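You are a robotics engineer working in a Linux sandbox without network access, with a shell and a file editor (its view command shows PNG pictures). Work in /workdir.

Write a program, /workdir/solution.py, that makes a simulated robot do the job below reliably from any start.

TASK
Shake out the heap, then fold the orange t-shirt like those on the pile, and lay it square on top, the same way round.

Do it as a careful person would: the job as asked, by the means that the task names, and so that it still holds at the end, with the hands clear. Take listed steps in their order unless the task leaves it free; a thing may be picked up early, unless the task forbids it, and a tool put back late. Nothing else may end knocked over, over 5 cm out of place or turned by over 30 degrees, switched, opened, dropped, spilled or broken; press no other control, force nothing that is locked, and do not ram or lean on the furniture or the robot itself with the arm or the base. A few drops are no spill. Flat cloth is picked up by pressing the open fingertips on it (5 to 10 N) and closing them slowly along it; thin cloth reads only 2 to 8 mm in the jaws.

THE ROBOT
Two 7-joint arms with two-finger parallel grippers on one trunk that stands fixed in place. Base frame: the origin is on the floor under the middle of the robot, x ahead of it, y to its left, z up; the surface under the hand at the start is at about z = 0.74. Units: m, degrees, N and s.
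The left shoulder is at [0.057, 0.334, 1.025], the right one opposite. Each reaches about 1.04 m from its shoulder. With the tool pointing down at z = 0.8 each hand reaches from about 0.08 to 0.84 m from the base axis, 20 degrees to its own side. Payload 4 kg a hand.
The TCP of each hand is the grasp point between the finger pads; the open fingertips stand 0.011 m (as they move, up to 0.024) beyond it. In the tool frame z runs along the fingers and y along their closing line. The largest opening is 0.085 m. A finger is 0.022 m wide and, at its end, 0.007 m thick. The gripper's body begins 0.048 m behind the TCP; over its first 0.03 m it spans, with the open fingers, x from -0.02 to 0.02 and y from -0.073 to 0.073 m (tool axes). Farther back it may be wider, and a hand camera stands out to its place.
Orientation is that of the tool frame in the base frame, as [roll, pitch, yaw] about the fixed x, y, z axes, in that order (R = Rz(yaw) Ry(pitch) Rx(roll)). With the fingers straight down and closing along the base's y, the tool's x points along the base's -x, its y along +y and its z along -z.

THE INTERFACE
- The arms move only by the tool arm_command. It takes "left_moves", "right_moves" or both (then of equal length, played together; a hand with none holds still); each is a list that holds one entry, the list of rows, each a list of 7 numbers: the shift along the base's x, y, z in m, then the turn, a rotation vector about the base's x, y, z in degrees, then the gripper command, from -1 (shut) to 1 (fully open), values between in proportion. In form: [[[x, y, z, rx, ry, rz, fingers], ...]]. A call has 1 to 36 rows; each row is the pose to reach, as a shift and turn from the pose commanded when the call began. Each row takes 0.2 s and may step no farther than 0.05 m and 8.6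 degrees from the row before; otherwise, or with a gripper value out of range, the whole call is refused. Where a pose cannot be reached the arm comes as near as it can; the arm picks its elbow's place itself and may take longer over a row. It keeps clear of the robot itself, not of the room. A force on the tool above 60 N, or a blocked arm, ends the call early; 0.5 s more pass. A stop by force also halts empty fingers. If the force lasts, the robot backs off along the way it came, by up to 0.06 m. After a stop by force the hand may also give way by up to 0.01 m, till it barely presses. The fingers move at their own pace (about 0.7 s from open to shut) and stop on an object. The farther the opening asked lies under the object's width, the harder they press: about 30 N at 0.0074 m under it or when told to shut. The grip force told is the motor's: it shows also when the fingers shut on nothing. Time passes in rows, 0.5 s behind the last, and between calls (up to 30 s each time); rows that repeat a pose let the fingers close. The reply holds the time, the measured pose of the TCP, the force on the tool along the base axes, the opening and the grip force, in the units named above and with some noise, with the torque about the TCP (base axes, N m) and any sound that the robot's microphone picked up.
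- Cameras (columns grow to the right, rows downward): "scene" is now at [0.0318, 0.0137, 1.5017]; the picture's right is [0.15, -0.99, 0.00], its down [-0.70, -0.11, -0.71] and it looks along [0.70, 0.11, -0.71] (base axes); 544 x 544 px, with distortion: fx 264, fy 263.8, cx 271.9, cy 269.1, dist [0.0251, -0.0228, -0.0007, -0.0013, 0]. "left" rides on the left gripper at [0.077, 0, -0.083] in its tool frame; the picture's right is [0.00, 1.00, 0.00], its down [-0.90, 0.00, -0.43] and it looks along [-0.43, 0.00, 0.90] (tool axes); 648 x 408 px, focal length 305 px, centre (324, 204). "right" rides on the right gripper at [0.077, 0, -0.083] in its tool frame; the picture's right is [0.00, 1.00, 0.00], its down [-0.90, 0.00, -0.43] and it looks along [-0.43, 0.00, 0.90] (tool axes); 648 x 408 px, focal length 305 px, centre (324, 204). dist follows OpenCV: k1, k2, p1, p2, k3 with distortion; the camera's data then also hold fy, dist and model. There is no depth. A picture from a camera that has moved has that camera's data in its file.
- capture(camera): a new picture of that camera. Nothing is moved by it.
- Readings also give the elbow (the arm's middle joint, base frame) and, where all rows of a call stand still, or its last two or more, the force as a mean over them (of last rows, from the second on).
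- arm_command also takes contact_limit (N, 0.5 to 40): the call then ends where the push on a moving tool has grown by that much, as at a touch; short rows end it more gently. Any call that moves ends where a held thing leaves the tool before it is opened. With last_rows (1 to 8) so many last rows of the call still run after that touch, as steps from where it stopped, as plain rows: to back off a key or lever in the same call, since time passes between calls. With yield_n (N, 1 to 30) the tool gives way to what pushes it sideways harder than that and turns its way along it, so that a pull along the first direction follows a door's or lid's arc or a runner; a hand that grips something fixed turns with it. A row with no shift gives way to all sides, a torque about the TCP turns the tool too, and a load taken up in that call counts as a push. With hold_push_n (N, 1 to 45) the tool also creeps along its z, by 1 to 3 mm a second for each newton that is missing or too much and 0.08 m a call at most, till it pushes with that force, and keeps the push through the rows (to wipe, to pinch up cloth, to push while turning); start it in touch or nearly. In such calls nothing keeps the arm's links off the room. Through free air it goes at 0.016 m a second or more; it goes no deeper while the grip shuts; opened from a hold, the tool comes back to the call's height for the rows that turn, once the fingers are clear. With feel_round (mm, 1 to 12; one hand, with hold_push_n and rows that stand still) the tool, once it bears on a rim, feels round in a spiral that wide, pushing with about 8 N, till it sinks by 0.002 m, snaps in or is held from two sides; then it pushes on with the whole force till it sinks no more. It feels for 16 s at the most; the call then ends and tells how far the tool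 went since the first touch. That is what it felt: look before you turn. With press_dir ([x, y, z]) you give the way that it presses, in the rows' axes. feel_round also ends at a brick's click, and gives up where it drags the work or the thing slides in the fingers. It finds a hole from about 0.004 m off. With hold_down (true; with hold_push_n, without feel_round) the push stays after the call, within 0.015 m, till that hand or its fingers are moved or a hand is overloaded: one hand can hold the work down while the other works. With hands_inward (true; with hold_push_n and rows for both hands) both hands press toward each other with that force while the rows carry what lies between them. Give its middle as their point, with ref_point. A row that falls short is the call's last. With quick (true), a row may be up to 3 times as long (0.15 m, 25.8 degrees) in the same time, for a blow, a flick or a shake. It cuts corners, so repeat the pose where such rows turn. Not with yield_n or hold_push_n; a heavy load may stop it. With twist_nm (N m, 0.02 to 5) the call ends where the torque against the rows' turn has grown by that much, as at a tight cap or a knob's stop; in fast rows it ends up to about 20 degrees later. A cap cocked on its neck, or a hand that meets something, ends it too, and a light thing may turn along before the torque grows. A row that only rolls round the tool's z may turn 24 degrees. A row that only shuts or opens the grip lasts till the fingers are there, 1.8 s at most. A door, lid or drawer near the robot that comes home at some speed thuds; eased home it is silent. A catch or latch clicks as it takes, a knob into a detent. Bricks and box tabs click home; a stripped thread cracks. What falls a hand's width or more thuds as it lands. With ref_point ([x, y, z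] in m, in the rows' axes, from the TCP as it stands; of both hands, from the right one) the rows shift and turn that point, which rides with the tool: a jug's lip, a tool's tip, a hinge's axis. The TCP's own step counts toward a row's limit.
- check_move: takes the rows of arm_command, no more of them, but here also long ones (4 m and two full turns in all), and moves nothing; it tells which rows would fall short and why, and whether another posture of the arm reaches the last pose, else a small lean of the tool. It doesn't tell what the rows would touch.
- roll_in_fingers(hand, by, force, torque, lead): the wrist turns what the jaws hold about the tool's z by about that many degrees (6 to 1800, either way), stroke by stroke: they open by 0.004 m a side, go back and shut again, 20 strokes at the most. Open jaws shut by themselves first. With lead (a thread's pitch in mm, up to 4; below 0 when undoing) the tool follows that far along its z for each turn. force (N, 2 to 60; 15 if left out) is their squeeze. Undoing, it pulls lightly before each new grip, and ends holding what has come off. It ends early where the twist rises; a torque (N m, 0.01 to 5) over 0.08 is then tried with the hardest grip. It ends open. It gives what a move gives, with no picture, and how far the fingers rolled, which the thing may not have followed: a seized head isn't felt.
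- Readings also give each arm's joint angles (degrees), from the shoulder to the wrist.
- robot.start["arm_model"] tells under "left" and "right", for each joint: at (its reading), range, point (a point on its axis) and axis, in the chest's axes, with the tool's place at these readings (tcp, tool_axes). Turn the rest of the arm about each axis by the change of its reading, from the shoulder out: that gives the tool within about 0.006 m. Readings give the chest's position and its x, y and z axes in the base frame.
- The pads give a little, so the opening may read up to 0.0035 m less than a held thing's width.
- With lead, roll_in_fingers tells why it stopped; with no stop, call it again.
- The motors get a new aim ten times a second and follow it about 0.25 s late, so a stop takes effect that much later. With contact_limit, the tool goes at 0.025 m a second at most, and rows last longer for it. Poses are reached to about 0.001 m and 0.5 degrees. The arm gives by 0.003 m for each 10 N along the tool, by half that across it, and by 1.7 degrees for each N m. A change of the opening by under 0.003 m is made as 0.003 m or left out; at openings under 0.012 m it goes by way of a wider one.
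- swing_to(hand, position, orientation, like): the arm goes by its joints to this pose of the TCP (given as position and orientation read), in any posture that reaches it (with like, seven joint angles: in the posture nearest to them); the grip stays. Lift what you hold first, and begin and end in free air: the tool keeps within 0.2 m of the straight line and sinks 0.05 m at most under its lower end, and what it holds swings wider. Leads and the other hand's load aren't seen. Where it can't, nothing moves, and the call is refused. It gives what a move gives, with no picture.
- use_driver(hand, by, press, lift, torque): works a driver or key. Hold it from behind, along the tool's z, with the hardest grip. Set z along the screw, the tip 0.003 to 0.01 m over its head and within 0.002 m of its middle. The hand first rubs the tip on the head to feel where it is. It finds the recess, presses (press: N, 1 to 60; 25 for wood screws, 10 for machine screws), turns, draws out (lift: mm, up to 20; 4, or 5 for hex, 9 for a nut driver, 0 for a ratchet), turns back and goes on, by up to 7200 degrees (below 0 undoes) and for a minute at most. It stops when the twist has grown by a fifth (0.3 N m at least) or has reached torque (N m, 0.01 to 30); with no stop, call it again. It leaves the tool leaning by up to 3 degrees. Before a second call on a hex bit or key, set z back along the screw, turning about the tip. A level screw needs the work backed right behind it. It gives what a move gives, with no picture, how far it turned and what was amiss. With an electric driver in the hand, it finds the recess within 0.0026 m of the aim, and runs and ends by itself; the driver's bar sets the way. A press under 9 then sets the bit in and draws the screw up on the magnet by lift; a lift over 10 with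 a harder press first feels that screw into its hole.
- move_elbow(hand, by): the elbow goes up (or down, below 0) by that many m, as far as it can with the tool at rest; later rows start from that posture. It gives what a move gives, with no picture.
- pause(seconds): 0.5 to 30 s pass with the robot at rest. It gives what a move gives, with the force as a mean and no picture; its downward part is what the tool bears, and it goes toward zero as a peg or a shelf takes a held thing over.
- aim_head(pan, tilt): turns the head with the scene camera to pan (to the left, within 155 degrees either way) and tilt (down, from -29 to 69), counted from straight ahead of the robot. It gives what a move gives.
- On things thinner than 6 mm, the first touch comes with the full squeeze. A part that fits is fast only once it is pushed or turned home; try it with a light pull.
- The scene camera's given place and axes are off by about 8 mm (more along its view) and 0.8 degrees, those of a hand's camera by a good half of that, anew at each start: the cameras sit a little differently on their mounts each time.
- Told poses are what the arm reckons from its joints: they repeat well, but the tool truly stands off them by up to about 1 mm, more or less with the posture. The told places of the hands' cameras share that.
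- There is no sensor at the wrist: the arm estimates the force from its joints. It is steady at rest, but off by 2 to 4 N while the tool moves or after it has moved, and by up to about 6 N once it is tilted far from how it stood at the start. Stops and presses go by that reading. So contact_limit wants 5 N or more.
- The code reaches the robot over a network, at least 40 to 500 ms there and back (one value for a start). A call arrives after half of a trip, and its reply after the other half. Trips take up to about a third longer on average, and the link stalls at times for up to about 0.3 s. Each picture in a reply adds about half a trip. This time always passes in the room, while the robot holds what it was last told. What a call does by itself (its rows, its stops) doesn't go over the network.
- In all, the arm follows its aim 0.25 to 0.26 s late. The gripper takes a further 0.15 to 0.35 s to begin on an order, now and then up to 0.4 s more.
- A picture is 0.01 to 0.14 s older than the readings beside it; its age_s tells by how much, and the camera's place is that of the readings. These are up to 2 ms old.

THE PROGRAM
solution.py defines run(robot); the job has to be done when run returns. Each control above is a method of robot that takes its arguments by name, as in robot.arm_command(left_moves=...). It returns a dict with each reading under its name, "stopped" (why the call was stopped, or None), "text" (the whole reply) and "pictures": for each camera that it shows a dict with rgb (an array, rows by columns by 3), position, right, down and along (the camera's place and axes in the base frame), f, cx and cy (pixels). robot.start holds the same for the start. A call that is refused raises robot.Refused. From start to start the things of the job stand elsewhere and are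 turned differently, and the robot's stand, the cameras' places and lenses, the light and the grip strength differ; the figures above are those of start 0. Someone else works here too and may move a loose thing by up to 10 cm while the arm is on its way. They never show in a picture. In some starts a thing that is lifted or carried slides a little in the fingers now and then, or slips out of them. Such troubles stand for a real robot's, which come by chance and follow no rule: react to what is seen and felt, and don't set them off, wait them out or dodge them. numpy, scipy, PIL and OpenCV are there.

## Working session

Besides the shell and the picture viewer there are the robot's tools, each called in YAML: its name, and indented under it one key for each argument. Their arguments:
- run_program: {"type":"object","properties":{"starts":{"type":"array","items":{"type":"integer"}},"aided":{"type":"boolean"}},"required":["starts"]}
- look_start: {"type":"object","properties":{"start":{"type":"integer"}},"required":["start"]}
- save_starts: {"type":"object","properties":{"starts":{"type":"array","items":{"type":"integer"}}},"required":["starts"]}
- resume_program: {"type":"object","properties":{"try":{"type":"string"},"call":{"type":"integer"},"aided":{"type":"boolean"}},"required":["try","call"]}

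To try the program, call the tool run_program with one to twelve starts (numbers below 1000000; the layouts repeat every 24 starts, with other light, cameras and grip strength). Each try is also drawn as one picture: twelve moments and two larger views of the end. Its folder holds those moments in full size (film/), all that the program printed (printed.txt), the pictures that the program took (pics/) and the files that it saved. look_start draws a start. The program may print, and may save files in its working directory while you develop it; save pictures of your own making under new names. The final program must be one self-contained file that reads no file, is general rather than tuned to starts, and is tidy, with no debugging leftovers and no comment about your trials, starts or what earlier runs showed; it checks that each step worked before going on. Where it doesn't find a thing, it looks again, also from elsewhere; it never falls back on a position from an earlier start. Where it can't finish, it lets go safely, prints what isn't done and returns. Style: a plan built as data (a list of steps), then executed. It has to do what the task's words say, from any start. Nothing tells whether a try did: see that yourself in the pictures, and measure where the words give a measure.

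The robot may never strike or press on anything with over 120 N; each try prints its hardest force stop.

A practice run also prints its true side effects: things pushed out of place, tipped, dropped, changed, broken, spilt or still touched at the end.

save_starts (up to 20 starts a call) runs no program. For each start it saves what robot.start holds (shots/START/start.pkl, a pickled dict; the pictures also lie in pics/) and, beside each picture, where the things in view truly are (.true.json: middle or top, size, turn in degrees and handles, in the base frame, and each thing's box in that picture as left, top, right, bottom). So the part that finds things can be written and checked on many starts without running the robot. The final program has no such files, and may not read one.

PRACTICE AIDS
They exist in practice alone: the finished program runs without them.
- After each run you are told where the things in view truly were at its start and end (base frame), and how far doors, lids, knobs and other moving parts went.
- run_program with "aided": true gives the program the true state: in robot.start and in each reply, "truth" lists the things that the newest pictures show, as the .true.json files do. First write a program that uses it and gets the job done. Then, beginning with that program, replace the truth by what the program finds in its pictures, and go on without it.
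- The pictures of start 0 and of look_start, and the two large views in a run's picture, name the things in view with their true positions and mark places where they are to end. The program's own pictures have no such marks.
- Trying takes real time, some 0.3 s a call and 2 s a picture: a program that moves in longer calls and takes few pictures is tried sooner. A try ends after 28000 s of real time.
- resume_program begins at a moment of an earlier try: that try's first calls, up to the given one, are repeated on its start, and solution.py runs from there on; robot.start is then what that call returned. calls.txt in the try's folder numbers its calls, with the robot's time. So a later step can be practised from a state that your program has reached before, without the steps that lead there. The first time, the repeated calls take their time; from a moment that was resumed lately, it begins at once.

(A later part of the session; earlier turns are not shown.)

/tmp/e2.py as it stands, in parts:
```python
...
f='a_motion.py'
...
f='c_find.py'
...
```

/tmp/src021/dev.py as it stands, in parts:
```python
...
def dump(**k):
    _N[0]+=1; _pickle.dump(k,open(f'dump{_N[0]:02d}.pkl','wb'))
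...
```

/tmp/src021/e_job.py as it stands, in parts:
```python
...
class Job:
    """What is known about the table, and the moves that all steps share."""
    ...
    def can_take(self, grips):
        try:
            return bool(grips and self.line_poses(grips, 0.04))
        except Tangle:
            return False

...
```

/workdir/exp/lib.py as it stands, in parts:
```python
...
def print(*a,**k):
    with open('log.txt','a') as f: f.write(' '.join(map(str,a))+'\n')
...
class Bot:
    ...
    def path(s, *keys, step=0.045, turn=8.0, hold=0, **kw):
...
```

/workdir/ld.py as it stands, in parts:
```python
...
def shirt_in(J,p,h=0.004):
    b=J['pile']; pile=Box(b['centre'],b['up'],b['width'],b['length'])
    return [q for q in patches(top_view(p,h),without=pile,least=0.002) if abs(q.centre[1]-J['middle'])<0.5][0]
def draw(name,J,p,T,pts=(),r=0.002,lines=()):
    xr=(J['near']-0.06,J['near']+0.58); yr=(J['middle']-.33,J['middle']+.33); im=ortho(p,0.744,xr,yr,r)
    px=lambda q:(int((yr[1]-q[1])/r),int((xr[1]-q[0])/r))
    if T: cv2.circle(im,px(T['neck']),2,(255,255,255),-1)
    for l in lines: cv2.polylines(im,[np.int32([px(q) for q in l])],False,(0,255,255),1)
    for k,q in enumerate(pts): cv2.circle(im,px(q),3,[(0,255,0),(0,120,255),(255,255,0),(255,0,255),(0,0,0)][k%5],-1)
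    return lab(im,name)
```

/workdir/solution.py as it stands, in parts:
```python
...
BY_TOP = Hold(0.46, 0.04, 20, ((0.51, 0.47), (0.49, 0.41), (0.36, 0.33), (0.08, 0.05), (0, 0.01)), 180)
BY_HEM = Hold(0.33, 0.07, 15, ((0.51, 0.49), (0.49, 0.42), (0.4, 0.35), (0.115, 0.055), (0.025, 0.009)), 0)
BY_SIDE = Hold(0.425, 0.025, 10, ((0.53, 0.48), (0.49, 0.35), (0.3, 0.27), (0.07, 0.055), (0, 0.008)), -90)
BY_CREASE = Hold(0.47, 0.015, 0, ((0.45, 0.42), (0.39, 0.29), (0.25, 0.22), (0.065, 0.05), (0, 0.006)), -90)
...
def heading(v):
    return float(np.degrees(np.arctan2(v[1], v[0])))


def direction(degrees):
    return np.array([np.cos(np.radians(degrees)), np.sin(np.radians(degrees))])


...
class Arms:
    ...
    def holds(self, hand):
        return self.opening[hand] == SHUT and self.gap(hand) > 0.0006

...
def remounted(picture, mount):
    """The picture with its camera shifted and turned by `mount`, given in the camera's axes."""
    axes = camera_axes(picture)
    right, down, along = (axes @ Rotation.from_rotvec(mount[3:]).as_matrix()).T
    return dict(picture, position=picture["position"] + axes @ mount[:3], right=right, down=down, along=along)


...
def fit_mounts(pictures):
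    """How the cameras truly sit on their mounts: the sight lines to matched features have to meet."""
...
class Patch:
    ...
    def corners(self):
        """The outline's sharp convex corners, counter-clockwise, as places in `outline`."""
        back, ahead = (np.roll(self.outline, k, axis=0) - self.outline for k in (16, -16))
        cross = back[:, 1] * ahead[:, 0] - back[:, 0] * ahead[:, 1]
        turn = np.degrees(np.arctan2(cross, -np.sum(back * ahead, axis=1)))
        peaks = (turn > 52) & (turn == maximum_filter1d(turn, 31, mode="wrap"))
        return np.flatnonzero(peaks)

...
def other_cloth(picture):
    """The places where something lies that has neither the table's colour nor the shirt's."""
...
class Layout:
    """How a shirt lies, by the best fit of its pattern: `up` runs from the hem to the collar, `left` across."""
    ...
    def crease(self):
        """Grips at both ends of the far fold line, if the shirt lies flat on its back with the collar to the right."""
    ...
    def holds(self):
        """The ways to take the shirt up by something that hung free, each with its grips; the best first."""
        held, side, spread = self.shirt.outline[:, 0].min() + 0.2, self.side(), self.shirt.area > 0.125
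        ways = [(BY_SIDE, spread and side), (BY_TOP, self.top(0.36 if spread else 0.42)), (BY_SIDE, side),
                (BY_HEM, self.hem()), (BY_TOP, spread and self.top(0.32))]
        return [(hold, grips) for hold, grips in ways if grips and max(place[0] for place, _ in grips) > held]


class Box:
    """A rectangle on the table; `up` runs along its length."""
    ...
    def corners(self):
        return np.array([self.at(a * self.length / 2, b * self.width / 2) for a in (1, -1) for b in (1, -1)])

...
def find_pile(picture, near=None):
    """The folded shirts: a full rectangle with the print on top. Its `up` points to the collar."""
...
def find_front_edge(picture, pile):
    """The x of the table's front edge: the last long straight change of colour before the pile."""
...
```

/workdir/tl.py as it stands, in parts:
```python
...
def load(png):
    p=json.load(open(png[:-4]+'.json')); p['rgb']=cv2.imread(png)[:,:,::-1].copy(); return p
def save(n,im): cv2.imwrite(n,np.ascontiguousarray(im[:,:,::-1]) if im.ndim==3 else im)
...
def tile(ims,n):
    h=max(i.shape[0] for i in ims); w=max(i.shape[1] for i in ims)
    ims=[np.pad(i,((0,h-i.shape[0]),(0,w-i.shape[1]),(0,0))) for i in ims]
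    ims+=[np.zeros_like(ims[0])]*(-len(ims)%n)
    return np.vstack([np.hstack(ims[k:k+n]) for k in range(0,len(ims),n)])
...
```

run_program:
  starts: [48,49,51,52,53,55,58,60,63,64,67,71]
  aided: false

```text
start 48: the program ran to its end; ended at 333 s after 135 calls; force stops 0; side effects: none; picture: runs/021_start48/film.png
truly, at the start (base frame, m): orange t-shirt middle [0.6, 0.022, 0.772], its own corners (two of the hem, then the upper outer ends) [[0.638, -0.027, 0.742], [0.6, 0.039, 0.741], [0.622, 0.132, 0.747], [0.67, 0.05, 0.753]], the middle of its top edge [0.625, 0.141, 0.744], 19% lying open; folded orange t-shirt middle [0.508, 0.322, 0.771], turned -79.0 degrees; folded orange t-shirt middle [0.519, 0.335, 0.75], turned -81.0 degrees
truly, at the end (base frame, m): orange t-shirt middle [0.495, 0.312, 0.798], its own corners (two of the hem, then the upper outer ends) [[0.558, 0.378, 0.784], [0.568, 0.257, 0.783], [0.511, 0.318, 0.802], [0.556, 0.31, 0.791]], the middle of its top edge [0.629, 0.316, 0.783], 30% lying open; folded orange t-shirt middle [0.508, 0.322, 0.771], turned -79.0 degrees; folded orange t-shirt middle [0.519, 0.335, 0.75], turned -81.0 degrees; blue case middle [0.445, -0.615, 0.755], turned -90.0 degrees; green towel middle [0.726, -0.498, 0.758], its own corners [[0.632, -0.483, 0.741], [0.651, -0.561, 0.741], [0.822, -0.48, 0.741], [0.708, -0.357, 0.744]], 31% lying open; spare battery middle [0.6, -0.671, 0.769], turned -78.0 degrees; smoke stopper middle [0.685, -0.667, 0.763], turned -86.0 degrees; propeller tool middle [0.6, -0.743, 0.765], turned -102.0 degrees; action camera middle [0.685, -0.737, 0.761], turned -94.0 degrees; white basket middle [0.82, 0.32, 0.77], turned -90.0 degrees
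truly, parts that move: light switch rocker turns from -7 (shut) to 7 (open) degrees: 7 at the start, 7 to 7 on the way, 7 at the end
Done: the shirt lies folded on the pile.

start 49: the program ran to its end; ended at 456 s after 179 calls; force stops 0; side effects: none; picture: runs/021_start49/film.png
truly, at the start (base frame, m): orange t-shirt middle [0.547, -0.139, 0.772], its own corners (two of the hem, then the upper outer ends) [[0.596, -0.178, 0.742], [0.544, -0.122, 0.741], [0.545, -0.027, 0.747], [0.609, -0.096, 0.753]], the middle of its top edge [0.545, -0.017, 0.744], 19% lying open; folded orange t-shirt middle [0.436, 0.19, 0.771], turned -84.0 degrees; folded orange t-shirt middle [0.448, 0.199, 0.75], turned -86.0 degrees; green towel middle [0.676, -0.648, 0.758], its own corners [[0.582, -0.633, 0.741], [0.601, -0.711, 0.741], [0.772, -0.63, 0.741], [0.658, -0.507, 0.744]], 31% lying open; white basket middle [0.77, 0.17, 0.77], turned -90.0 degrees
truly, at the end (base frame, m): orange t-shirt middle [0.428, 0.182, 0.794], its own corners (two of the hem, then the upper outer ends) [[0.551, 0.289, 0.78], [0.533, 0.12, 0.783], [0.449, 0.212, 0.793], [0.478, 0.133, 0.804]], the middle of its top edge [0.548, 0.182, 0.783], 28% lying open; green towel middle [0.676, -0.648, 0.758], its own corners [[0.582, -0.633, 0.741], [0.601, -0.711, 0.741], [0.772, -0.63, 0.741], [0.658, -0.507, 0.744]], 31% lying open; spare battery middle [0.55, -0.821, 0.769], turned -78.0 degrees; blue case middle [0.395, -0.765, 0.755], turned -90.0 degrees; smoke stopper middle [0.635, -0.817, 0.763], turned -86.0 degrees; folded orange t-shirt middle [0.436, 0.19, 0.771], turned -84.0 degrees; folded orange t-shirt middle [0.448, 0.199, 0.75], turned -86.0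 degrees; propeller tool middle [0.55, -0.893, 0.765], turned -102.0 degrees; action camera middle [0.635, -0.887, 0.761], turned -94.0 degrees
truly, parts that move: light switch rocker turns from -7 (shut) to 7 (open) degrees: 7 at the start, 7 to 7 on the way, 7 at the end
Done: the shirt lies folded on the pile.

start 51: the program ran to its end; ended at 1220 s after 477 calls; force stops 0; side effects: none; picture: runs/021_start51/film.png
truly, at the start (base frame, m): orange t-shirt middle [0.444, -0.013, 0.772], its own corners (two of the hem, then the upper outer ends) [[0.465, -0.071, 0.742], [0.45, 0.004, 0.741], [0.5, 0.085, 0.747], [0.519, -0.008, 0.753]], the middle of its top edge [0.505, 0.092, 0.744], 19% lying open; folded orange t-shirt middle [0.428, 0.317, 0.771], turned -84.0 degrees; folded orange t-shirt middle [0.44, 0.326, 0.75], turned -87.0 degrees; white basket middle [0.72, 0.32, 0.77], turned -90.0 degrees; green towel middle [0.626, -0.498, 0.758], its own corners [[0.532, -0.483, 0.741], [0.551, -0.561, 0.741], [0.722, -0.48, 0.741], [0.608, -0.357, 0.744]], 31% lying open; light switch rocker middle [0.885, 0.35, 1.193], turned to 7.0 degrees (shut -7.0, open 7.0)
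truly, at the end (base frame, m): orange t-shirt middle [0.379, -0.131, 0.745], its own corners (two of the hem, then the upper outer ends) [[0.601, 0.058, 0.743], [0.629, -0.282, 0.743], [0.254, -0.219, 0.742], [0.249, 0.115, 0.748]], the middle of its top edge [0.313, -0.168, 0.746], 75% lying open; folded orange t-shirt middle [0.428, 0.317, 0.771], turned -84.0 degrees; green towel middle [0.626, -0.498, 0.758], its own corners [[0.531, -0.483, 0.741], [0.551, -0.561, 0.741], [0.722, -0.48, 0.741], [0.608, -0.357, 0.744]], 31% lying open; folded orange t-shirt middle [0.44, 0.326, 0.75], turned -87.0 degrees; spare battery middle [0.5, -0.671, 0.769], turned -78.0 degrees; smoke stopper middle [0.585, -0.667, 0.763], turned -86.0 degrees; white basket middle [0.72, 0.32, 0.77], turned -90.0 degrees; blue case middle [0.345, -0.615, 0.755], turned -90.0 degrees; propeller tool middle [0.5, -0.743, 0.765], turned -102.0 degrees; action camera middle [0.585, -0.737, 0.761], turned -94.0 degrees; light switch rocker middle [0.885, 0.35, 1.193], turned to 7.0 degrees (shut -7.0, open 7.0)
truly, parts that move: light switch rocker turns from -7 (shut) to 7 (open) degrees: 7 at the start, 7 to 7 on the way, 7 at the end
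Setback at 'open out': the shirt did not come to lie flat.
Not done: open out, fold first side, fold second side, fold in half, stack, inspect (the shirt did not come to lie flat).

start 52: the program ran to its end; ended at 309 s after 123 calls; force stops 0; side effects: none; picture: runs/021_start52/film.png
truly, at the start (base frame, m): orange t-shirt middle [0.485, -0.121, 0.772], its own corners (two of the hem, then the upper outer ends) [[0.51, -0.177, 0.742], [0.49, -0.104, 0.741], [0.535, -0.02, 0.747], [0.56, -0.112, 0.753]], the middle of its top edge [0.54, -0.012, 0.744], 19% lying open; folded orange t-shirt middle [0.433, 0.251, 0.771], turned -87.0 degrees; folded orange t-shirt middle [0.443, 0.257, 0.75], turned -90.0 degrees; white basket middle [0.72, 0.22, 0.77], turned -90.0 degrees
truly, at the end (base frame, m): orange t-shirt middle [0.422, 0.25, 0.793], its own corners (two of the hem, then the upper outer ends) [[0.531, 0.338, 0.791], [0.534, 0.176, 0.784], [0.476, 0.262, 0.786], [0.452, 0.233, 0.793]], the middle of its top edge [0.545, 0.262, 0.784], 30% lying open; green towel middle [0.626, -0.598, 0.758], its own corners [[0.531, -0.583, 0.741], [0.551, -0.661, 0.741], [0.722, -0.58, 0.741], [0.608, -0.457, 0.744]], 31% lying open; folded orange t-shirt middle [0.433, 0.251, 0.771], turned -87.0 degrees; folded orange t-shirt middle [0.443, 0.257, 0.75], turned -90.0 degrees; spare battery middle [0.5, -0.771, 0.769], turned -78.0 degrees; smoke stopper middle [0.585, -0.767, 0.763], turned -86.0 degrees; blue case middle [0.345, -0.715, 0.755], turned -90.0 degrees; propeller tool middle [0.5, -0.843, 0.765], turned -102.0 degrees; action camera middle [0.585, -0.837, 0.761], turned -94.0 degrees; white basket middle [0.72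, 0.22, 0.77], turned -90.0 degrees
truly, parts that move: light switch rocker turns from -7 (shut) to 7 (open) degrees: 7 at the start, 7 to 7 on the way, 7 at the end
Done: the shirt lies folded on the pile.

start 53: the program ran to its end; ended at 337 s after 136 calls; force stops 0; side effects: none; picture: runs/021_start53/film.png
truly, at the start (base frame, m): orange t-shirt middle [0.417, 0.017, 0.772], its own corners (two of the hem, then the upper outer ends) [[0.47, -0.015, 0.742], [0.411, 0.033, 0.741], [0.398, 0.127, 0.747], [0.472, 0.068, 0.753]], the middle of its top edge [0.397, 0.137, 0.744], 18% lying open; folded orange t-shirt middle [0.413, 0.347, 0.771], turned -90.0 degrees; folded orange t-shirt middle [0.422, 0.35, 0.75], turned -92.0 degrees; white basket middle [0.72, 0.32, 0.77], turned -90.0 degrees; light switch rocker middle [0.885, 0.35, 1.193], turned to 7.0 degrees (shut -7.0, open 7.0)
truly, at the end (base frame, m): orange t-shirt middle [0.412, 0.333, 0.794], its own corners (two of the hem, then the upper outer ends) [[0.514, 0.416, 0.787], [0.502, 0.266, 0.788], [0.465, 0.358, 0.786], [0.463, 0.281, 0.809]], the middle of its top edge [0.544, 0.322, 0.768], 30% lying open; folded orange t-shirt middle [0.413, 0.347, 0.771], turned -90.0 degrees; green towel middle [0.626, -0.498, 0.758], its own corners [[0.532, -0.483, 0.741], [0.551, -0.561, 0.741], [0.722, -0.48, 0.741], [0.608, -0.357, 0.744]], 31% lying open; folded orange t-shirt middle [0.422, 0.35, 0.75], turned -92.0 degrees; spare battery middle [0.5, -0.671, 0.769], turned -78.0 degrees; smoke stopper middle [0.585, -0.667, 0.763], turned -86.0 degrees; white basket middle [0.72, 0.32, 0.77], turned -90.0 degrees; blue case middle [0.345, -0.615, 0.755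], turned -90.0 degrees; propeller tool middle [0.5, -0.743, 0.765], turned -102.0 degrees; action camera middle [0.585, -0.737, 0.761], turned -94.0 degrees; light switch rocker middle [0.885, 0.35, 1.193], turned to 7.0 degrees (shut -7.0, open 7.0)
truly, parts that move: light switch rocker turns from -7 (shut) to 7 (open) degrees: 7 at the start, 7 to 7 on the way, 7 at the end
Done: the shirt lies folded on the pile.

start 55: the program ran to its end; ended at 1171 s after 455 calls; force stops 0; side effects: none; picture: runs/021_start55/film.png
truly, at the start (base frame, m): orange t-shirt middle [0.628, -0.154, 0.772], its own corners (two of the hem, then the upper outer ends) [[0.654, -0.211, 0.742], [0.633, -0.138, 0.741], [0.677, -0.053, 0.747], [0.703, -0.144, 0.753]], the middle of its top edge [0.681, -0.045, 0.744], 19% lying open; folded orange t-shirt middle [0.48, 0.192, 0.771], turned -93.0 degrees; folded orange t-shirt middle [0.489, 0.192, 0.75], turned -96.0 degrees
truly, at the end (base frame, m): orange t-shirt middle [0.475, 0.186, 0.795], its own corners (two of the hem, then the upper outer ends) [[0.585, 0.246, 0.789], [0.55, 0.133, 0.791], [0.536, 0.2, 0.787], [0.531, 0.159, 0.804]], the middle of its top edge [0.605, 0.172, 0.772], 29% lying open; blue case middle [0.445, -0.765, 0.755], turned -90.0 degrees; green towel middle [0.726, -0.648, 0.758], its own corners [[0.632, -0.633, 0.741], [0.651, -0.711, 0.741], [0.822, -0.63, 0.741], [0.708, -0.507, 0.744]], 31% lying open; spare battery middle [0.6, -0.821, 0.769], turned -78.0 degrees; folded orange t-shirt middle [0.48, 0.192, 0.771], turned -93.0 degrees; folded orange t-shirt middle [0.489, 0.192, 0.75], turned -96.0 degrees; smoke stopper middle [0.685, -0.817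, 0.763], turned -86.0 degrees; propeller tool middle [0.6, -0.893, 0.765], turned -102.0 degrees; action camera middle [0.685, -0.887, 0.761], turned -94.0 degrees
truly, parts that move: light switch rocker turns from -7 (shut) to 7 (open) degrees: 7 at the start, 7 to 7 on the way, 7 at the end
Done: the shirt lies folded on the pile.

start 58: the program ran to its end; ended at 291 s after 122 calls; force stops 0; side effects: none; picture: runs/021_start58/film.png
truly, at the start (base frame, m): orange t-shirt middle [0.655, -0.059, 0.772], its own corners (two of the hem, then the upper outer ends) [[0.703, -0.097, 0.742], [0.651, -0.042, 0.741], [0.651, 0.053, 0.747], [0.716, -0.015, 0.753]], the middle of its top edge [0.651, 0.063, 0.744], 19% lying open; folded orange t-shirt middle [0.57, 0.282, 0.771], turned -80.0 degrees; folded orange t-shirt middle [0.582, 0.295, 0.75], turned -82.0 degrees
truly, at the end (base frame, m): orange t-shirt middle [0.556, 0.278, 0.794], its own corners (two of the hem, then the upper outer ends) [[0.649, 0.349, 0.791], [0.645, 0.245, 0.788], [0.571, 0.288, 0.794], [0.618, 0.252, 0.804]], the middle of its top edge [0.683, 0.304, 0.783], 30% lying open; folded orange t-shirt middle [0.582, 0.295, 0.75], turned -82.0 degrees; blue case middle [0.495, -0.665, 0.755], turned -90.0 degrees; spare battery middle [0.65, -0.721, 0.769], turned -78.0 degrees; green towel middle [0.776, -0.548, 0.758], its own corners [[0.681, -0.533, 0.741], [0.7, -0.611, 0.741], [0.871, -0.531, 0.741], [0.757, -0.407, 0.744]], 31% lying open; smoke stopper middle [0.735, -0.717, 0.763], turned -86.0 degrees; propeller tool middle [0.65, -0.793, 0.765], turned -102.0 degrees
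truly, parts that move: light switch rocker turns from -7 (shut) to 7 (open) degrees: 7 at the start, 7 to 7 on the way, 7 at the end
Done: the shirt lies folded on the pile.

start 60: the program ran to its end; ended at 380 s after 159 calls; force stops 0; side effects: none; picture: runs/021_start60/film.png
truly, at the start (base frame, m): orange t-shirt middle [0.454, -0.047, 0.772], its own corners (two of the hem, then the upper outer ends) [[0.477, -0.104, 0.742], [0.46, -0.03, 0.741], [0.508, 0.052, 0.747], [0.53, -0.04, 0.753]], the middle of its top edge [0.513, 0.06, 0.744], 19% lying open; folded orange t-shirt middle [0.457, 0.299, 0.771], turned -92.0 degrees; folded orange t-shirt middle [0.466, 0.301, 0.75], turned -95.0 degrees
truly, at the end (base frame, m): orange t-shirt middle [0.433, 0.289, 0.798], its own corners (two of the hem, then the upper outer ends) [[0.565, 0.316, 0.783], [0.514, 0.225, 0.787], [0.45, 0.312, 0.793], [0.47, 0.231, 0.821]], the middle of its top edge [0.55, 0.274, 0.783], 25% lying open; folded orange t-shirt middle [0.457, 0.299, 0.771], turned -92.0 degrees; folded orange t-shirt middle [0.466, 0.301, 0.75], turned -95.0 degrees; green towel middle [0.676, -0.548, 0.758], its own corners [[0.582, -0.533, 0.741], [0.601, -0.611, 0.741], [0.772, -0.53, 0.741], [0.658, -0.407, 0.744]], 31% lying open; spare battery middle [0.55, -0.721, 0.769], turned -78.0 degrees; blue case middle [0.395, -0.665, 0.755], turned -90.0 degrees; smoke stopper middle [0.635, -0.717, 0.763], turned -86.0 degrees; propeller tool middle [0.55, -0.793, 0.765], turned -102.0 degrees; action camera middle [0.635, -0.787, 0.761], turned -94.0 degrees; white basket middle [0.77, 0.27, 0.77], turned -90.0 degrees
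truly, parts that move: light switch rocker turns from -7 (shut) to 7 (open) degrees: 7 at the start, 7 to 7 on the way, 7 at the end
Done: the shirt lies folded on the pile.

start 63: the program ran to its end; ended at 1212 s after 451 calls; force stops 0; side effects: none; picture: runs/021_start63/film.png
truly, at the start (base frame, m): orange t-shirt middle [0.513, -0.071, 0.772], its own corners (two of the hem, then the upper outer ends) [[0.532, -0.13, 0.742], [0.52, -0.055, 0.741], [0.574, 0.024, 0.747], [0.589, -0.07, 0.753]], the middle of its top edge [0.579, 0.032, 0.744], 19% lying open; folded orange t-shirt middle [0.432, 0.255, 0.771], turned -78.0 degrees; folded orange t-shirt middle [0.443, 0.268, 0.75], turned -81.0 degrees; white basket middle [0.72, 0.27, 0.77], turned -90.0 degrees; light switch rocker middle [0.885, 0.3, 1.193], turned to 7.0 degrees (shut -7.0, open 7.0); green towel middle [0.626, -0.548, 0.758], its own corners [[0.532, -0.533, 0.741], [0.551, -0.611, 0.741], [0.722, -0.53, 0.741], [0.608, -0.407, 0.744]], 31% lying open
truly, at the end (base frame, m): orange t-shirt middle [0.378, -0.268, 0.746], its own corners (two of the hem, then the upper outer ends) [[0.241, -0.023, 0.766], [0.504, -0.022, 0.742], [0.624, -0.354, 0.741], [0.263, -0.359, 0.776]], the middle of its top edge [0.389, -0.477, 0.742], 82% lying open; green towel middle [0.625, -0.548, 0.757], its own corners [[0.53, -0.534, 0.741], [0.551, -0.611, 0.741], [0.722, -0.53, 0.741], [0.598, -0.413, 0.744]], 31% lying open; folded orange t-shirt middle [0.432, 0.255, 0.771], turned -78.0 degrees; spare battery middle [0.5, -0.721, 0.769], turned -78.0 degrees; folded orange t-shirt middle [0.443, 0.268, 0.75], turned -81.0 degrees; smoke stopper middle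 [0.585, -0.717, 0.763], turned -86.0 degrees; blue case middle [0.345, -0.665, 0.755], turned -90.0 degrees; propeller tool middle [0.5, -0.793, 0.765], turned -102.0 degrees; action camera middle [0.585, -0.787, 0.761], turned -94.0 degrees; white basket middle [0.72, 0.27, 0.77], turned -90.0 degrees; light switch rocker middle [0.885, 0.3, 1.193], turned to 7.0 degrees (shut -7.0, open 7.0)
truly, parts that move: light switch rocker turns from -7 (shut) to 7 (open) degrees: 7 at the start, 7 to 7 on the way, 7 at the end
Setback at 'open out': the shirt did not come to lie flat.
Not done: open out, fold first side, fold second side, fold in half, stack, inspect (the shirt did not come to lie flat).

start 64: the program ran to its end; ended at 404 s after 145 calls; force stops 0; side effects: none; picture: runs/021_start64/film.png
truly, at the start (base frame, m): orange t-shirt middle [0.546, -0.152, 0.772], its own corners (two of the hem, then the upper outer ends) [[0.578, -0.204, 0.742], [0.549, -0.135, 0.741], [0.581, -0.045, 0.747], [0.619, -0.132, 0.753]], the middle of its top edge [0.585, -0.036, 0.744], 19% lying open; folded orange t-shirt middle [0.48, 0.157, 0.771], turned -86.0 degrees; folded orange t-shirt middle [0.491, 0.164, 0.75], turned -89.0 degrees
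truly, at the end (base frame, m): orange t-shirt middle [0.467, 0.144, 0.796], its own corners (two of the hem, then the upper outer ends) [[0.568, 0.193, 0.785], [0.539, 0.066, 0.786], [0.508, 0.172, 0.794], [0.531, 0.111, 0.805]], the middle of its top edge [0.596, 0.131, 0.783], 29% lying open; green towel middle [0.676, -0.648, 0.758], its own corners [[0.582, -0.633, 0.741], [0.601, -0.711, 0.741], [0.772, -0.63, 0.741], [0.658, -0.507, 0.744]], 31% lying open; spare battery middle [0.55, -0.821, 0.769], turned -78.0 degrees; blue case middle [0.395, -0.765, 0.755], turned -90.0 degrees; smoke stopper middle [0.635, -0.817, 0.763], turned -86.0 degrees; folded orange t-shirt middle [0.48, 0.157, 0.771], turned -86.0 degrees; folded orange t-shirt middle [0.491, 0.164, 0.75], turned -89.0 degrees; propeller tool middle [0.55, -0.893, 0.765], turned -102.0 degrees; action camera middle [0.635, -0.887, 0.761], turned -94.0 degrees
truly, parts that move: light switch rocker turns from -7 (shut) to 7 (open) degrees: 7 at the start, 7 to 7 on the way, 7 at the end
Done: the shirt lies folded on the pile.

start 67: the program ran to its end; ended at 531 s after 204 calls; force stops 0; side effects: none; picture: runs/021_start67/film.png
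truly, at the start (base frame, m): orange t-shirt middle [0.627, -0.167, 0.772], its own corners (two of the hem, then the upper outer ends) [[0.669, -0.212, 0.742], [0.626, -0.15, 0.741], [0.64, -0.056, 0.747], [0.694, -0.134, 0.753]], the middle of its top edge [0.641, -0.047, 0.744], 19% lying open; folded orange t-shirt middle [0.539, 0.205, 0.771], turned -86.0 degrees; folded orange t-shirt middle [0.55, 0.212, 0.75], turned -89.0 degrees
truly, at the end (base frame, m): orange t-shirt middle [0.526, 0.202, 0.795], its own corners (two of the hem, then the upper outer ends) [[0.619, 0.259, 0.784], [0.636, 0.158, 0.787], [0.57, 0.235, 0.79], [0.597, 0.194, 0.813]], the middle of its top edge [0.65, 0.189, 0.783], 28% lying open; blue case middle [0.445, -0.765, 0.755], turned -90.0 degrees; folded orange t-shirt middle [0.539, 0.205, 0.771], turned -86.0 degrees; green towel middle [0.726, -0.648, 0.758], its own corners [[0.631, -0.633, 0.741], [0.65, -0.711, 0.741], [0.821, -0.631, 0.741], [0.707, -0.507, 0.744]], 31% lying open; spare battery middle [0.6, -0.821, 0.769], turned -78.0 degrees; folded orange t-shirt middle [0.55, 0.212, 0.75], turned -89.0 degrees; smoke stopper middle [0.685, -0.817, 0.763], turned -86.0 degrees; propeller tool middle [0.6, -0.893, 0.765], turned -102.0 degrees; action camera middle [0.685, -0.887, 0.761], turned -94.0 degrees
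truly, parts that move: light switch rocker turns from -7 (shut) to 7 (open) degrees: 7 at the start, 7 to 7 on the way, 7 at the end
Done: the shirt lies folded on the pile.

start 71: the program ran to its end; ended at 701 s after 247 calls; force stops 0; side effects: none; picture: runs/021_start71/film.png
truly, at the start (base frame, m): orange t-shirt middle [0.463, -0.119, 0.772], its own corners (two of the hem, then the upper outer ends) [[0.494, -0.172, 0.742], [0.466, -0.102, 0.741], [0.5, -0.013, 0.747], [0.536, -0.101, 0.753]], the middle of its top edge [0.503, -0.004, 0.744], 19% lying open; folded orange t-shirt middle [0.396, 0.221, 0.771], turned -97.0 degrees; folded orange t-shirt middle [0.405, 0.217, 0.75], turned -100.0 degrees
truly, at the end (base frame, m): orange t-shirt middle [0.387, 0.211, 0.795], its own corners (two of the hem, then the upper outer ends) [[0.503, 0.263, 0.793], [0.462, 0.133, 0.783], [0.431, 0.224, 0.793], [0.425, 0.166, 0.814]], the middle of its top edge [0.512, 0.19, 0.782], 29% lying open; green towel middle [0.626, -0.598, 0.758], its own corners [[0.531, -0.583, 0.741], [0.551, -0.661, 0.741], [0.722, -0.58, 0.741], [0.607, -0.457, 0.744]], 31% lying open; spare battery middle [0.5, -0.771, 0.769], turned -78.0 degrees; smoke stopper middle [0.585, -0.767, 0.763], turned -86.0 degrees; folded orange t-shirt middle [0.396, 0.221, 0.771], turned -97.0 degrees; folded orange t-shirt middle [0.405, 0.217, 0.75], turned -100.0 degrees; blue case middle [0.345, -0.715, 0.755], turned -90.0 degrees; propeller tool middle [0.5, -0.843, 0.765], turned -102.0 degrees; action camera middle [0.585, -0.837, 0.761], turned -94.0 degrees; white basket middle [0.72, 0.22, 0.77], turned -90.0 degrees
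truly, parts that move: light switch rocker turns from -7 (shut) to 7 (open) degrees: 7 at the start, 7 to 7 on the way, 7 at the end
Done: the shirt lies folded on the pile.
```

```bash
cd /workdir; ls runs/021_start51 runs/021_start51/pics | head -60; sed -n 20,70p runs/021_start51/calls.txt; cat runs/021_start51/pics/033_scene.json; cat /tmp/v6.py /tmp/mkD.py
```

```text
runs/021_start51:
calls.txt
film
film.png
pics
printed.txt
solution.py

runs/021_start51/pics:
000_left.json
000_left.png
000_right.json
000_right.png
000_scene.json
000_scene.png
006_scene.json
006_scene.png
008_scene.json
008_scene.png
010_left.json
010_left.png
013_left.json
013_left.png
015_left.json
015_left.png
018_left.json
018_left.png
023_right.json
023_right.png
026_right.json
026_right.png
028_right.json
028_right.png
030_right.json
030_right.png
033_scene.json
033_scene.png
034_scene.json
034_scene.png
037_left.json
037_left.png
047_scene.json
047_scene.png
049_right.json
049_right.png
065_scene.json
065_scene.png
066_scene.json
066_scene.png
069_right.json
069_right.png
078_scene.json
078_scene.png
080_left.json
080_left.png
094_scene.json
094_scene.png
107_scene.json
107_scene.png
120_scene.json
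20 44.5 s capture
21 46.3 s arm_command
22 46.3 s capture
23 48.9 s arm_command
24 49.0 s capture
25 51.8 s arm_command
26 53.8 s capture
27 53.9 s capture
28 55.0 s arm_command
29 57.7 s arm_command
30 57.8 s capture
31 61.8 s arm_command
32 63.3 s arm_command
33 68.4 s arm_command
34 71.9 s arm_command
35 73.3 s pause
36 77.2 s arm_command
37 77.3 s capture
38 80.5 s arm_command
39 80.5 s capture
40 84.2 s arm_command
41 86.0 s arm_command
42 89.9 s arm_command
43 93.6 s arm_command
44 98.1 s arm_command
45 100.0 s arm_command
46 104.4 s arm_command
47 105.8 s arm_command
48 107.7 s arm_command
49 111.1 s arm_command
50 111.2 s capture
51 111.4 s capture
52 112.5 s arm_command
53 115.3 s arm_command
54 115.4 s capture
55 117.4 s arm_command
56 118.7 s arm_command
57 122.0 s arm_command
58 125.6 s arm_command
59 127.0 s pause
60 131.0 s arm_command
61 131.0 s capture
62 134.2 s arm_command
63 134.3 s capture
64 138.3 s arm_command
65 139.7 s arm_command
66 143.3 s arm_command
67 146.9 s arm_command
68 148.9 s arm_command
69 151.0 s arm_command
70 155.4 s arm_command
{"position": [0.0254, -0.0041, 1.4909], "right": [-0.0504, -0.9987, 0.0], "down": [-0.7878, 0.0397, -0.6147], "along": [0.6139, -0.031, -0.7888], "f": 259.9, "cx": 271.9, "cy": 269.1, "fy": 259.7, "dist": [0.0251, -0.0228, -0.0007, -0.0013, 0], "model": "radial", "age_s": 0.049}import sys,time; sys.path.insert(0,'/workdir')
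import ld
from ld import *
exec(open('/workdir/src/e_job.py').read(),ld.__dict__)
out=[]; ld.log=lambda *a:out.append(' '.join(f'{x:.3f}' if isinstance(x,float) else str(x) for x in a))
D=sum([pickle.load(open(f,'rb')) for f in sys.argv[1].split(',')],[]); ims=[]; r=float(sys.argv[3]) if len(sys.argv)>3 else 0.004
NM={BY_HEM:'HEM',BY_TOP:'TOP',BY_SIDE:'SIDE',BY_CREASE:'CREASE'}
for d in D[eval('slice('+(sys.argv[2] if len(sys.argv)>2 else 'None')+')')]:
    T=d['T']; H=np.array(T['own_corners'][:2])[:,:2]; ta=heading(np.array(T['neck'][:2])-H.mean(0))
    s=shirt_in(d["J"],d["p"],0.005); L=Layout(s,direction(90*round(ta/90))); out.clear()
    job=ld.Job.__new__(ld.Job); job.others=d['J'].get('others',[]); job.front=d['J']['front']; b=d['J']['pile']; job.pile=Box(b['centre'],b['up'],b['width'],b['length'])
    opts=[(BY_CREASE,L.crease())]+L.holds()
    g,n=next(((g,NM[h]) for h,g in opts if job.can_take(g)),(None,''))
    if len(sys.argv)>4: print(d['n'],f'a{s.area:.3f} up{heading(L.up):.0f}/{ta:.0f}',n,[NM[h] for h,g_ in opts if g_],*out)
    tip=s.outermost(-TOWARD_ROBOT)
    if not g: n='T'+('L' if (tip-L.centre)@L.up<0 else 'R')
    ims.append(draw(d['n'][1:]+n,d['J'],d['p'],None,[g[0][0]] if g else [tip],r,[[p for p,_ in g]]+[[p-0.02*c,p+0.02*c] for p,c in g] if g else []))
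save('/workdir/view/a.png',tile(ims,int(2000/(0.66/r))))
import sys; sys.path.insert(0,'/workdir')
from ld import *
D=[dict(n=n,J=J,p=p,T=T) for n,J,p,T in moments(sys.argv[1],'laid')]
pickle.dump(D,open(sys.argv[2],'wb')); print(len(D))
```

```bash
cd /workdir; cat > /tmp/rp.py <<'E'
"""rp.py runglob out.pkl: rebuild job state + laid pictures of unlogged runs"""
import sys,re,glob,pickle,os; sys.path.insert(0,'/workdir')
from tl import load
exec(open('/workdir/solution.py').read())
D={}
for d in sorted(glob.glob('/workdir/runs/'+sys.argv[1])):
    calls=[l.split() for l in open(d+'/calls.txt')]; caps=[i for i,c in enumerate(calls) if c[3]=='capture']
    fs=sorted((f for f in glob.glob(d+'/pics/*.png') if not os.path.basename(f).startswith('000')),key=lambda f:int(os.path.basename(f).split('_')[0]))
    assert len(fs)==len(caps),(d,len(fs),len(caps))
    P=[dict(load(f),camera=f[:-4].split('_')[-1]) for f in fs]
    for p in P:
        for k in('position','right','down','along'): p[k]=np.array(p[k])
    k=next(i for i,p in enumerate(P) if p['camera']=='left')-1
    mounts,n=fit_mounts(P[k:k+9]); P=[remounted(p,mounts[p['camera']]) for p in P]
    p=P[k+9]; pile=find_pile(p); others=other_cloth(p); front=find_front_edge(p,pile); edge=pile.corners()[:,1].min(); middle=edge-0.325
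    x,y=others.T; bound=y[(y<middle)&(np.abs(x-front-0.29)<0.26)].max(initial=-np.inf); middle=min(middle,max(bound+0.24,middle-0.04))
    J=dict(mounts=mounts,front=front,near=max(front+0.055,0.27),middle=middle,others=others,pile=pile.__dict__,pile_edge=edge)
    M=[]
    for i in range(k+10,len(P)):
        c=caps[i]; kind='hand' if P[i]['camera']!='scene' else 'trail' if calls[c-2][3]=='pause' and calls[c+2][3]=='capture' else 'again' if calls[c-1][3]=='capture' else 'laid'
        M.append(dict(call=c+1,t=float(calls[c][1]),kind=kind,file=fs[i]))
    D[d.split('/')[-1]]=(J,M); print(d,n,round(front,3),round(middle,3),round(middle-edge,3),len(M))
pickle.dump(D,open(sys.argv[2],'wb'))
E
python /tmp/rp.py '021_*' /tmp/R21.pkl
cat > /tmp/rv.py <<'E'
"""rv.py pkl runs slice res: laid pictures with the decision that the current src takes"""
import sys; sys.path.insert(0,'/workdir')
import ld
from ld import *
exec(open('/workdir/src/e_job.py').read(),ld.__dict__)
out=[]; ld.log=lambda *a:out.append(' '.join(f'{x:.3f}' if isinstance(x,float) else str(x) for x in a))
R=pickle.load(open(sys.argv[1],'rb')); r=float(sys.argv[4]); ims=[]; NM={BY_HEM:'HEM',BY_TOP:'TOP',BY_SIDE:'SIDE',BY_CREASE:'CREASE'}
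for run in sys.argv[2].split(','):
    name=[k for k in R if k.endswith('start'+run)][0]; J,M=R[name]; up=direction(90); lays=[]
    job=ld.Job.__new__(ld.Job); job.others=J['others']; job.front=J['front']; b=J['pile']; job.pile=Box(b['centre'],b['up'],b['width'],b['length'])
    L_=[(i,m) for i,m in enumerate(M) if m['kind']=='laid'][1:]; got=[]
    for i,m in L_:
        p=dict(remounted(load(m['file']),J['mounts']['scene']),camera='scene')
        try: s=shirt_in(J,p,0.005)
        except IndexError: continue
        L=Layout(s,up); out.clear()
        try: opts=[(BY_CREASE,L.crease())]+L.holds()
        except Setback: opts=[]
        g,h=next(((g,h) for h,g in opts if job.can_take(g) and (h==BY_CREASE or lays[-5:]!=[h]*5)),(None,None))
        retrail=i+1<len(M) and M[i+1]['kind']=='again'
        n=NM[h] if h else 'T'
        line=f"{run}#{m['call']} {m['t']:.0f}s a{s.area:.3f} up{heading(L.up):.0f} {'P' if L.chest is not None else '-'} {n} {'(retrail)' if retrail else ''} {[NM[h_] for h_,g_ in opts if g_]} "+' '.join(out)
        lays.append(None if retrail else h); up=direction(h.collar) if h and not retrail else direction(-90)
        got.append((line,draw(f"{run}#{m['call']} {n}",J,p,None,[g[0][0]] if g else [],r,[[p for p,_ in g]]+[[p-0.02*c,p+0.02*c] for p,c in g] if g else [])))
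    for line,im in got[eval('slice('+sys.argv[3]+')')]: print(line); ims.append(im)
save('/workdir/view/a.png',tile(ims,int(2000/(0.66/r))))
E
python /tmp/rv.py /tmp/R21.pkl 51 None 0.0027
```

```text
/workdir/runs/021_start48 980 0.296 -0.126 -0.325 15
/workdir/runs/021_start49 635 0.236 -0.284 -0.365 22
/workdir/runs/021_start51 608 0.194 -0.128 -0.334 51
/workdir/runs/021_start52 631 0.2 -0.212 -0.355 14
/workdir/runs/021_start53 634 0.198 -0.12 -0.36 18
/workdir/runs/021_start55 882 0.29 -0.268 -0.35 61
/workdir/runs/021_start58 1036 0.34 -0.172 -0.333 14
/workdir/runs/021_start60 740 0.238 -0.172 -0.359 20
/workdir/runs/021_start63 638 0.2 -0.193 -0.325 49
/workdir/runs/021_start64 752 0.244 -0.274 -0.325 16
/workdir/runs/021_start67 1229 0.292 -0.267 -0.365 27
/workdir/runs/021_start71 562 0.198 -0.224 -0.325 28
51#74 162s a0.129 up180 - HEM  ['HEM'] 
51#85 190s a0.161 up0 - SIDE  ['SIDE', 'TOP', 'SIDE', 'TOP'] 
51#96 221s a0.151 up-72 P SIDE  ['SIDE', 'TOP', 'SIDE', 'TOP']    seam 0.019 0.362 0.206 0.169 0.149
51#108 254s a0.140 up-84 - TOP  ['TOP', 'TOP'] 
51#119 283s a0.138 up-174 - HEM  ['HEM'] 
51#130 312s a0.146 up0 - SIDE  ['SIDE', 'TOP', 'SIDE', 'TOP'] 
51#141 344s a0.151 up-66 P TOP  ['TOP', 'TOP'] 
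51#153 377s a0.139 up174 - T (retrail) [] 
51#177 428s a0.098 up-42 - TOP  ['TOP', 'SIDE'] 
51#189 459s a0.128 up180 - HEM  ['HEM'] 
51#200 487s a0.160 up0 P SIDE  ['SIDE', 'TOP', 'SIDE', 'TOP'] 
51#212 523s a0.161 up-72 - SIDE  ['SIDE', 'TOP', 'SIDE', 'TOP'] 
51#223 554s a0.129 up-72 P SIDE  ['SIDE', 'TOP', 'SIDE', 'TOP']    seam 0.018 0.418 0.194 0.178 0.142
51#234 583s a0.152 up-84 - TOP  ['TOP', 'HEM', 'TOP'] 
51#245 612s a0.157 up-78 P TOP  ['TOP', 'TOP'] 
51#257 645s a0.137 up-174 - HEM  ['HEM'] 
51#268 674s a0.148 up0 P TOP  ['TOP', 'TOP'] 
51#279 704s a0.130 up-174 - HEM  ['HEM'] 
51#290 731s a0.159 up0 P SIDE  ['SIDE', 'TOP', 'SIDE', 'TOP'] 
51#301 762s a0.167 up-78 - SIDE  ['SIDE', 'TOP', 'SIDE', 'TOP'] 
51#312 790s a0.148 up-90 P TOP  ['TOP', 'TOP'] 
51#324 823s a0.139 up-168 - HEM  ['HEM'] 
51#335 852s a0.150 up0 P SIDE  ['SIDE', 'TOP', 'SIDE', 'TOP'] 
51#348 888s a0.169 up-78 - SIDE  ['SIDE', 'TOP', 'SIDE', 'TOP'] 
51#359 917s a0.137 up-90 P TOP  ['TOP', 'TOP'] 
51#370 946s a0.136 up-174 - HEM  ['HEM'] 
51#382 975s a0.151 up0 P SIDE  ['SIDE', 'TOP', 'SIDE', 'TOP'] 
51#393 1006s a0.172 up-78 - TOP (retrail) ['TOP', 'HEM', 'TOP'] 
51#417 1058s a0.107 up-48 - TOP  ['TOP', 'SIDE'] 
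51#429 1091s a0.132 up180 - HEM  ['HEM'] 
51#440 1120s a0.152 up0 P SIDE  ['SIDE', 'TOP', 'SIDE', 'TOP'] 
51#452 1155s a0.158 up-78 - SIDE  ['SIDE', 'TOP', 'SIDE', 'TOP'] 
51#463 1186s a0.134 up-72 P SIDE  ['SIDE', 'TOP', 'SIDE', 'TOP']    seam 0.010 0.424 0.183 0.173 0.142
51#474 1216s a0.138 up-174 - HEM  ['HEM'] 
```

View /workdir/view/a.png

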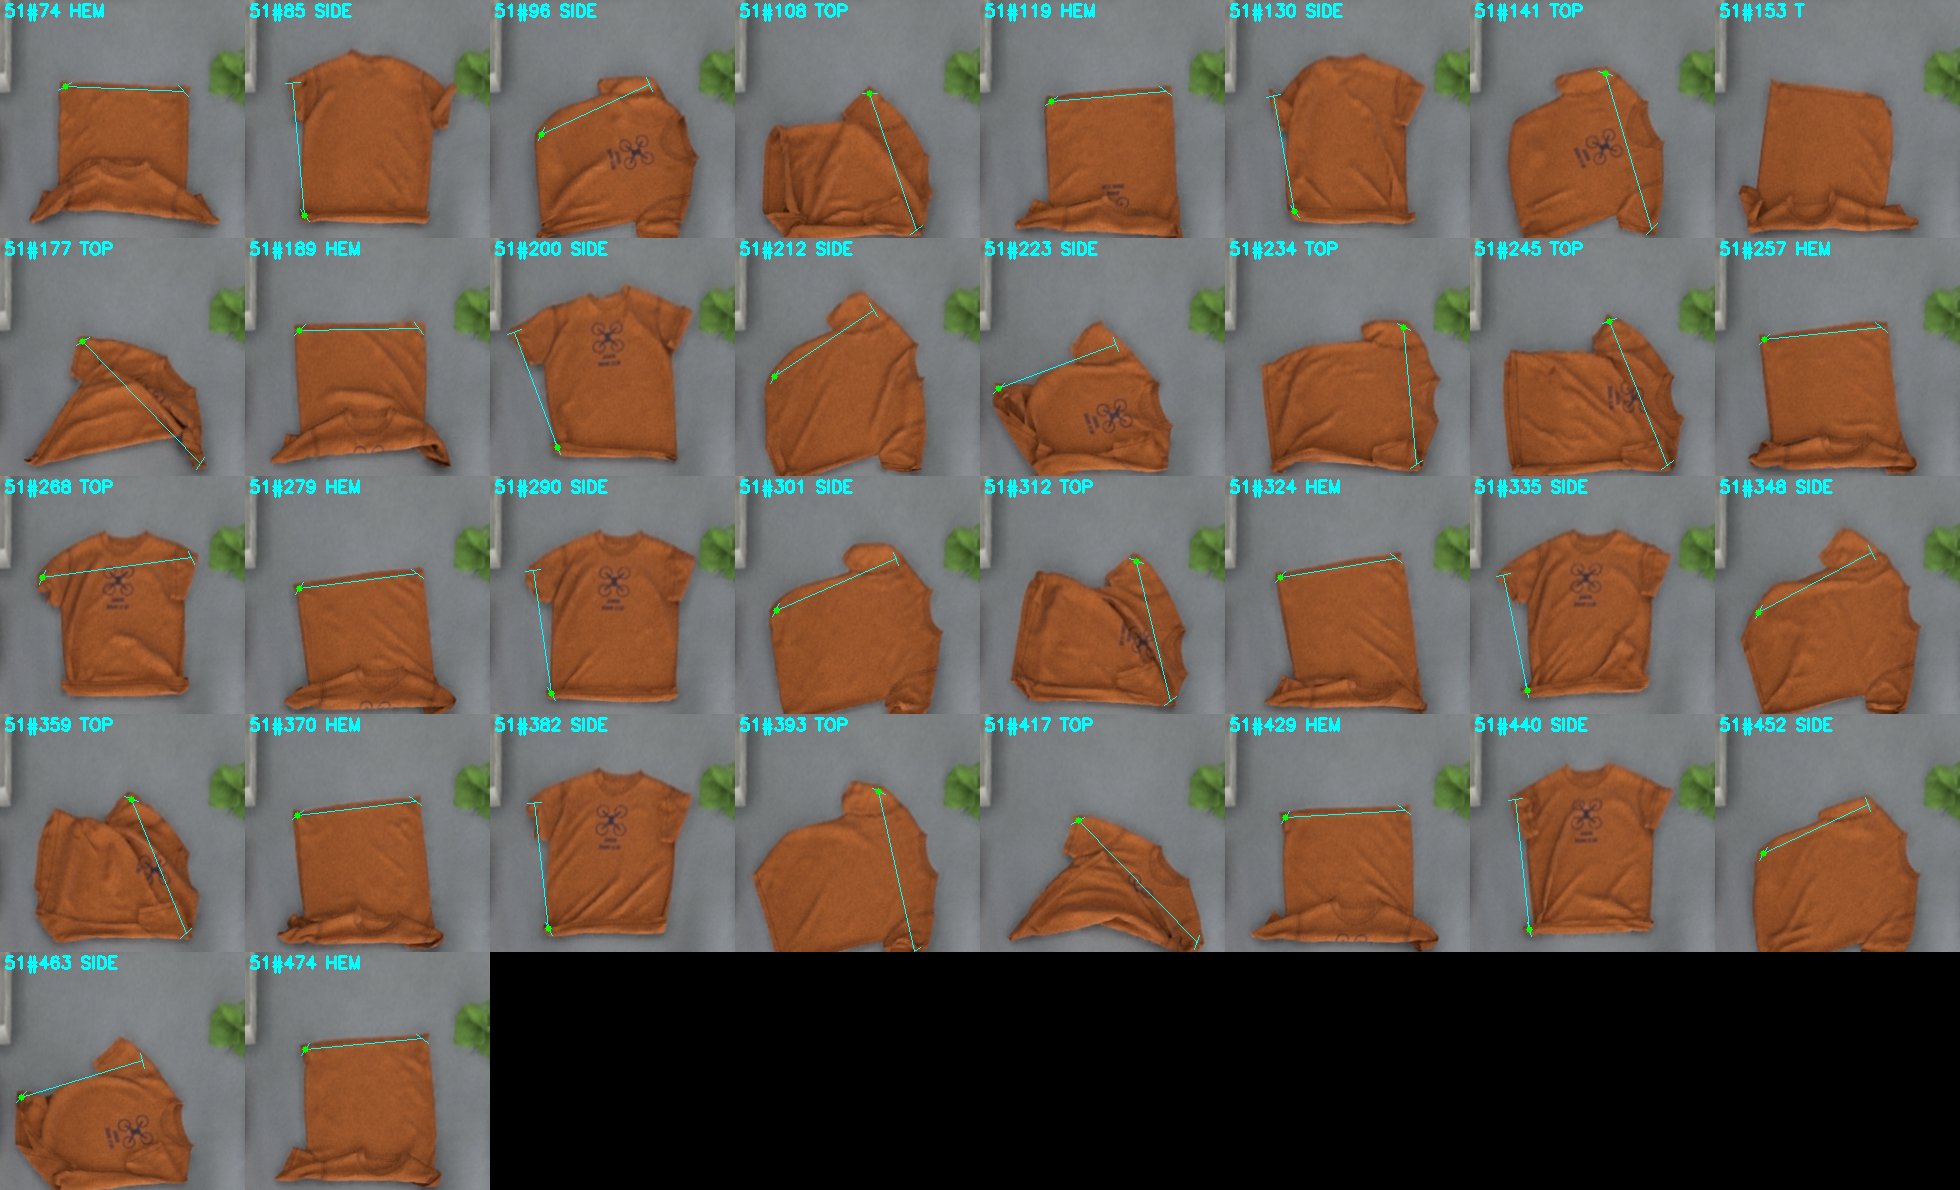

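```bash
cd /workdir; python /tmp/rv.py /tmp/R21.pkl 63 None 0.0027
```

```text
63#74 172s a0.074 up54 - T (retrail) [] 
63#98 227s a0.097 up-114 P HEM  ['HEM'] 
63#109 258s a0.142 up6 P SIDE  ['SIDE', 'SIDE', 'TOP'] 
63#120 289s a0.155 up-78 - SIDE  ['SIDE', 'TOP', 'SIDE', 'HEM', 'TOP'] 
63#132 323s a0.153 up-84 P SIDE  ['SIDE', 'TOP', 'SIDE', 'HEM', 'TOP']    seam 0.005 0.475 0.123 0.121 0.136
63#143 353s a0.148 up-90 - SIDE  ['SIDE', 'TOP', 'SIDE', 'HEM', 'TOP'] 
63#154 384s a0.154 up-84 P SIDE  ['SIDE', 'TOP', 'SIDE', 'HEM', 'TOP']    seam 0.006 0.476 0.140 0.129 0.136
63#166 417s a0.148 up-90 - TOP  ['SIDE', 'TOP', 'SIDE', 'HEM', 'TOP'] 
63#177 450s a0.127 up-168 - HEM  ['HEM'] 
63#188 479s a0.149 up6 - SIDE  ['SIDE', 'TOP', 'SIDE', 'TOP'] 
63#200 516s a0.142 up-66 P TOP  ['TOP', 'TOP'] 
63#211 548s a0.134 up168 - HEM  ['HEM'] 
63#222 579s a0.145 up0 P SIDE  ['SIDE', 'TOP', 'SIDE', 'TOP'] 
63#233 612s a0.155 up-84 - SIDE  ['SIDE', 'TOP', 'SIDE', 'HEM', 'TOP'] 
63#244 642s a0.158 up-84 P SIDE  ['SIDE', 'TOP', 'SIDE', 'HEM', 'TOP']    seam 0.009 0.462 0.135 0.142 0.130
63#256 675s a0.154 up-90 - SIDE  ['SIDE', 'TOP', 'SIDE', 'HEM', 'TOP'] 
63#267 705s a0.153 up-84 P TOP  ['TOP', 'TOP'] 
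63#278 737s a0.126 up-174 - HEM  ['HEM'] 
63#289 768s a0.142 up0 P SIDE  ['SIDE', 'TOP', 'SIDE', 'TOP'] 
63#300 799s a0.147 up-72 - TOP  ['TOP', 'TOP'] 
63#311 834s a0.126 up180 - T (retrail) [] 
63#335 890s a0.095 up-42 - TOP  ['TOP', 'SIDE'] 
63#346 920s a0.121 up180 - HEM  ['HEM'] 
63#357 950s a0.148 up0 - SIDE  ['SIDE', 'TOP', 'SIDE', 'TOP'] 
63#369 984s a0.164 up-60 P SIDE  ['SIDE', 'TOP', 'SIDE', 'HEM', 'TOP'] 
63#381 1016s a0.153 up-84 - SIDE  ['SIDE', 'TOP', 'SIDE', 'TOP'] 
63#392 1046s a0.153 up-84 P SIDE  ['SIDE', 'TOP', 'SIDE', 'HEM', 'TOP']    seam 0.006 0.475 0.151 0.143 0.135
63#403 1076s a0.158 up-90 - SIDE  ['SIDE', 'TOP', 'SIDE', 'HEM', 'TOP'] 
63#414 1107s a0.155 up-84 P TOP  ['SIDE', 'TOP', 'SIDE', 'HEM', 'TOP']    seam 0.008 0.470 0.120 0.121 0.128
63#425 1140s a0.131 up-174 - HEM  ['HEM'] 
63#437 1173s a0.144 up12 P SIDE  ['SIDE', 'TOP', 'SIDE', 'TOP'] 
63#448 1208s a0.146 up-90 - SIDE  ['SIDE', 'TOP', 'SIDE', 'HEM', 'TOP'] 
```

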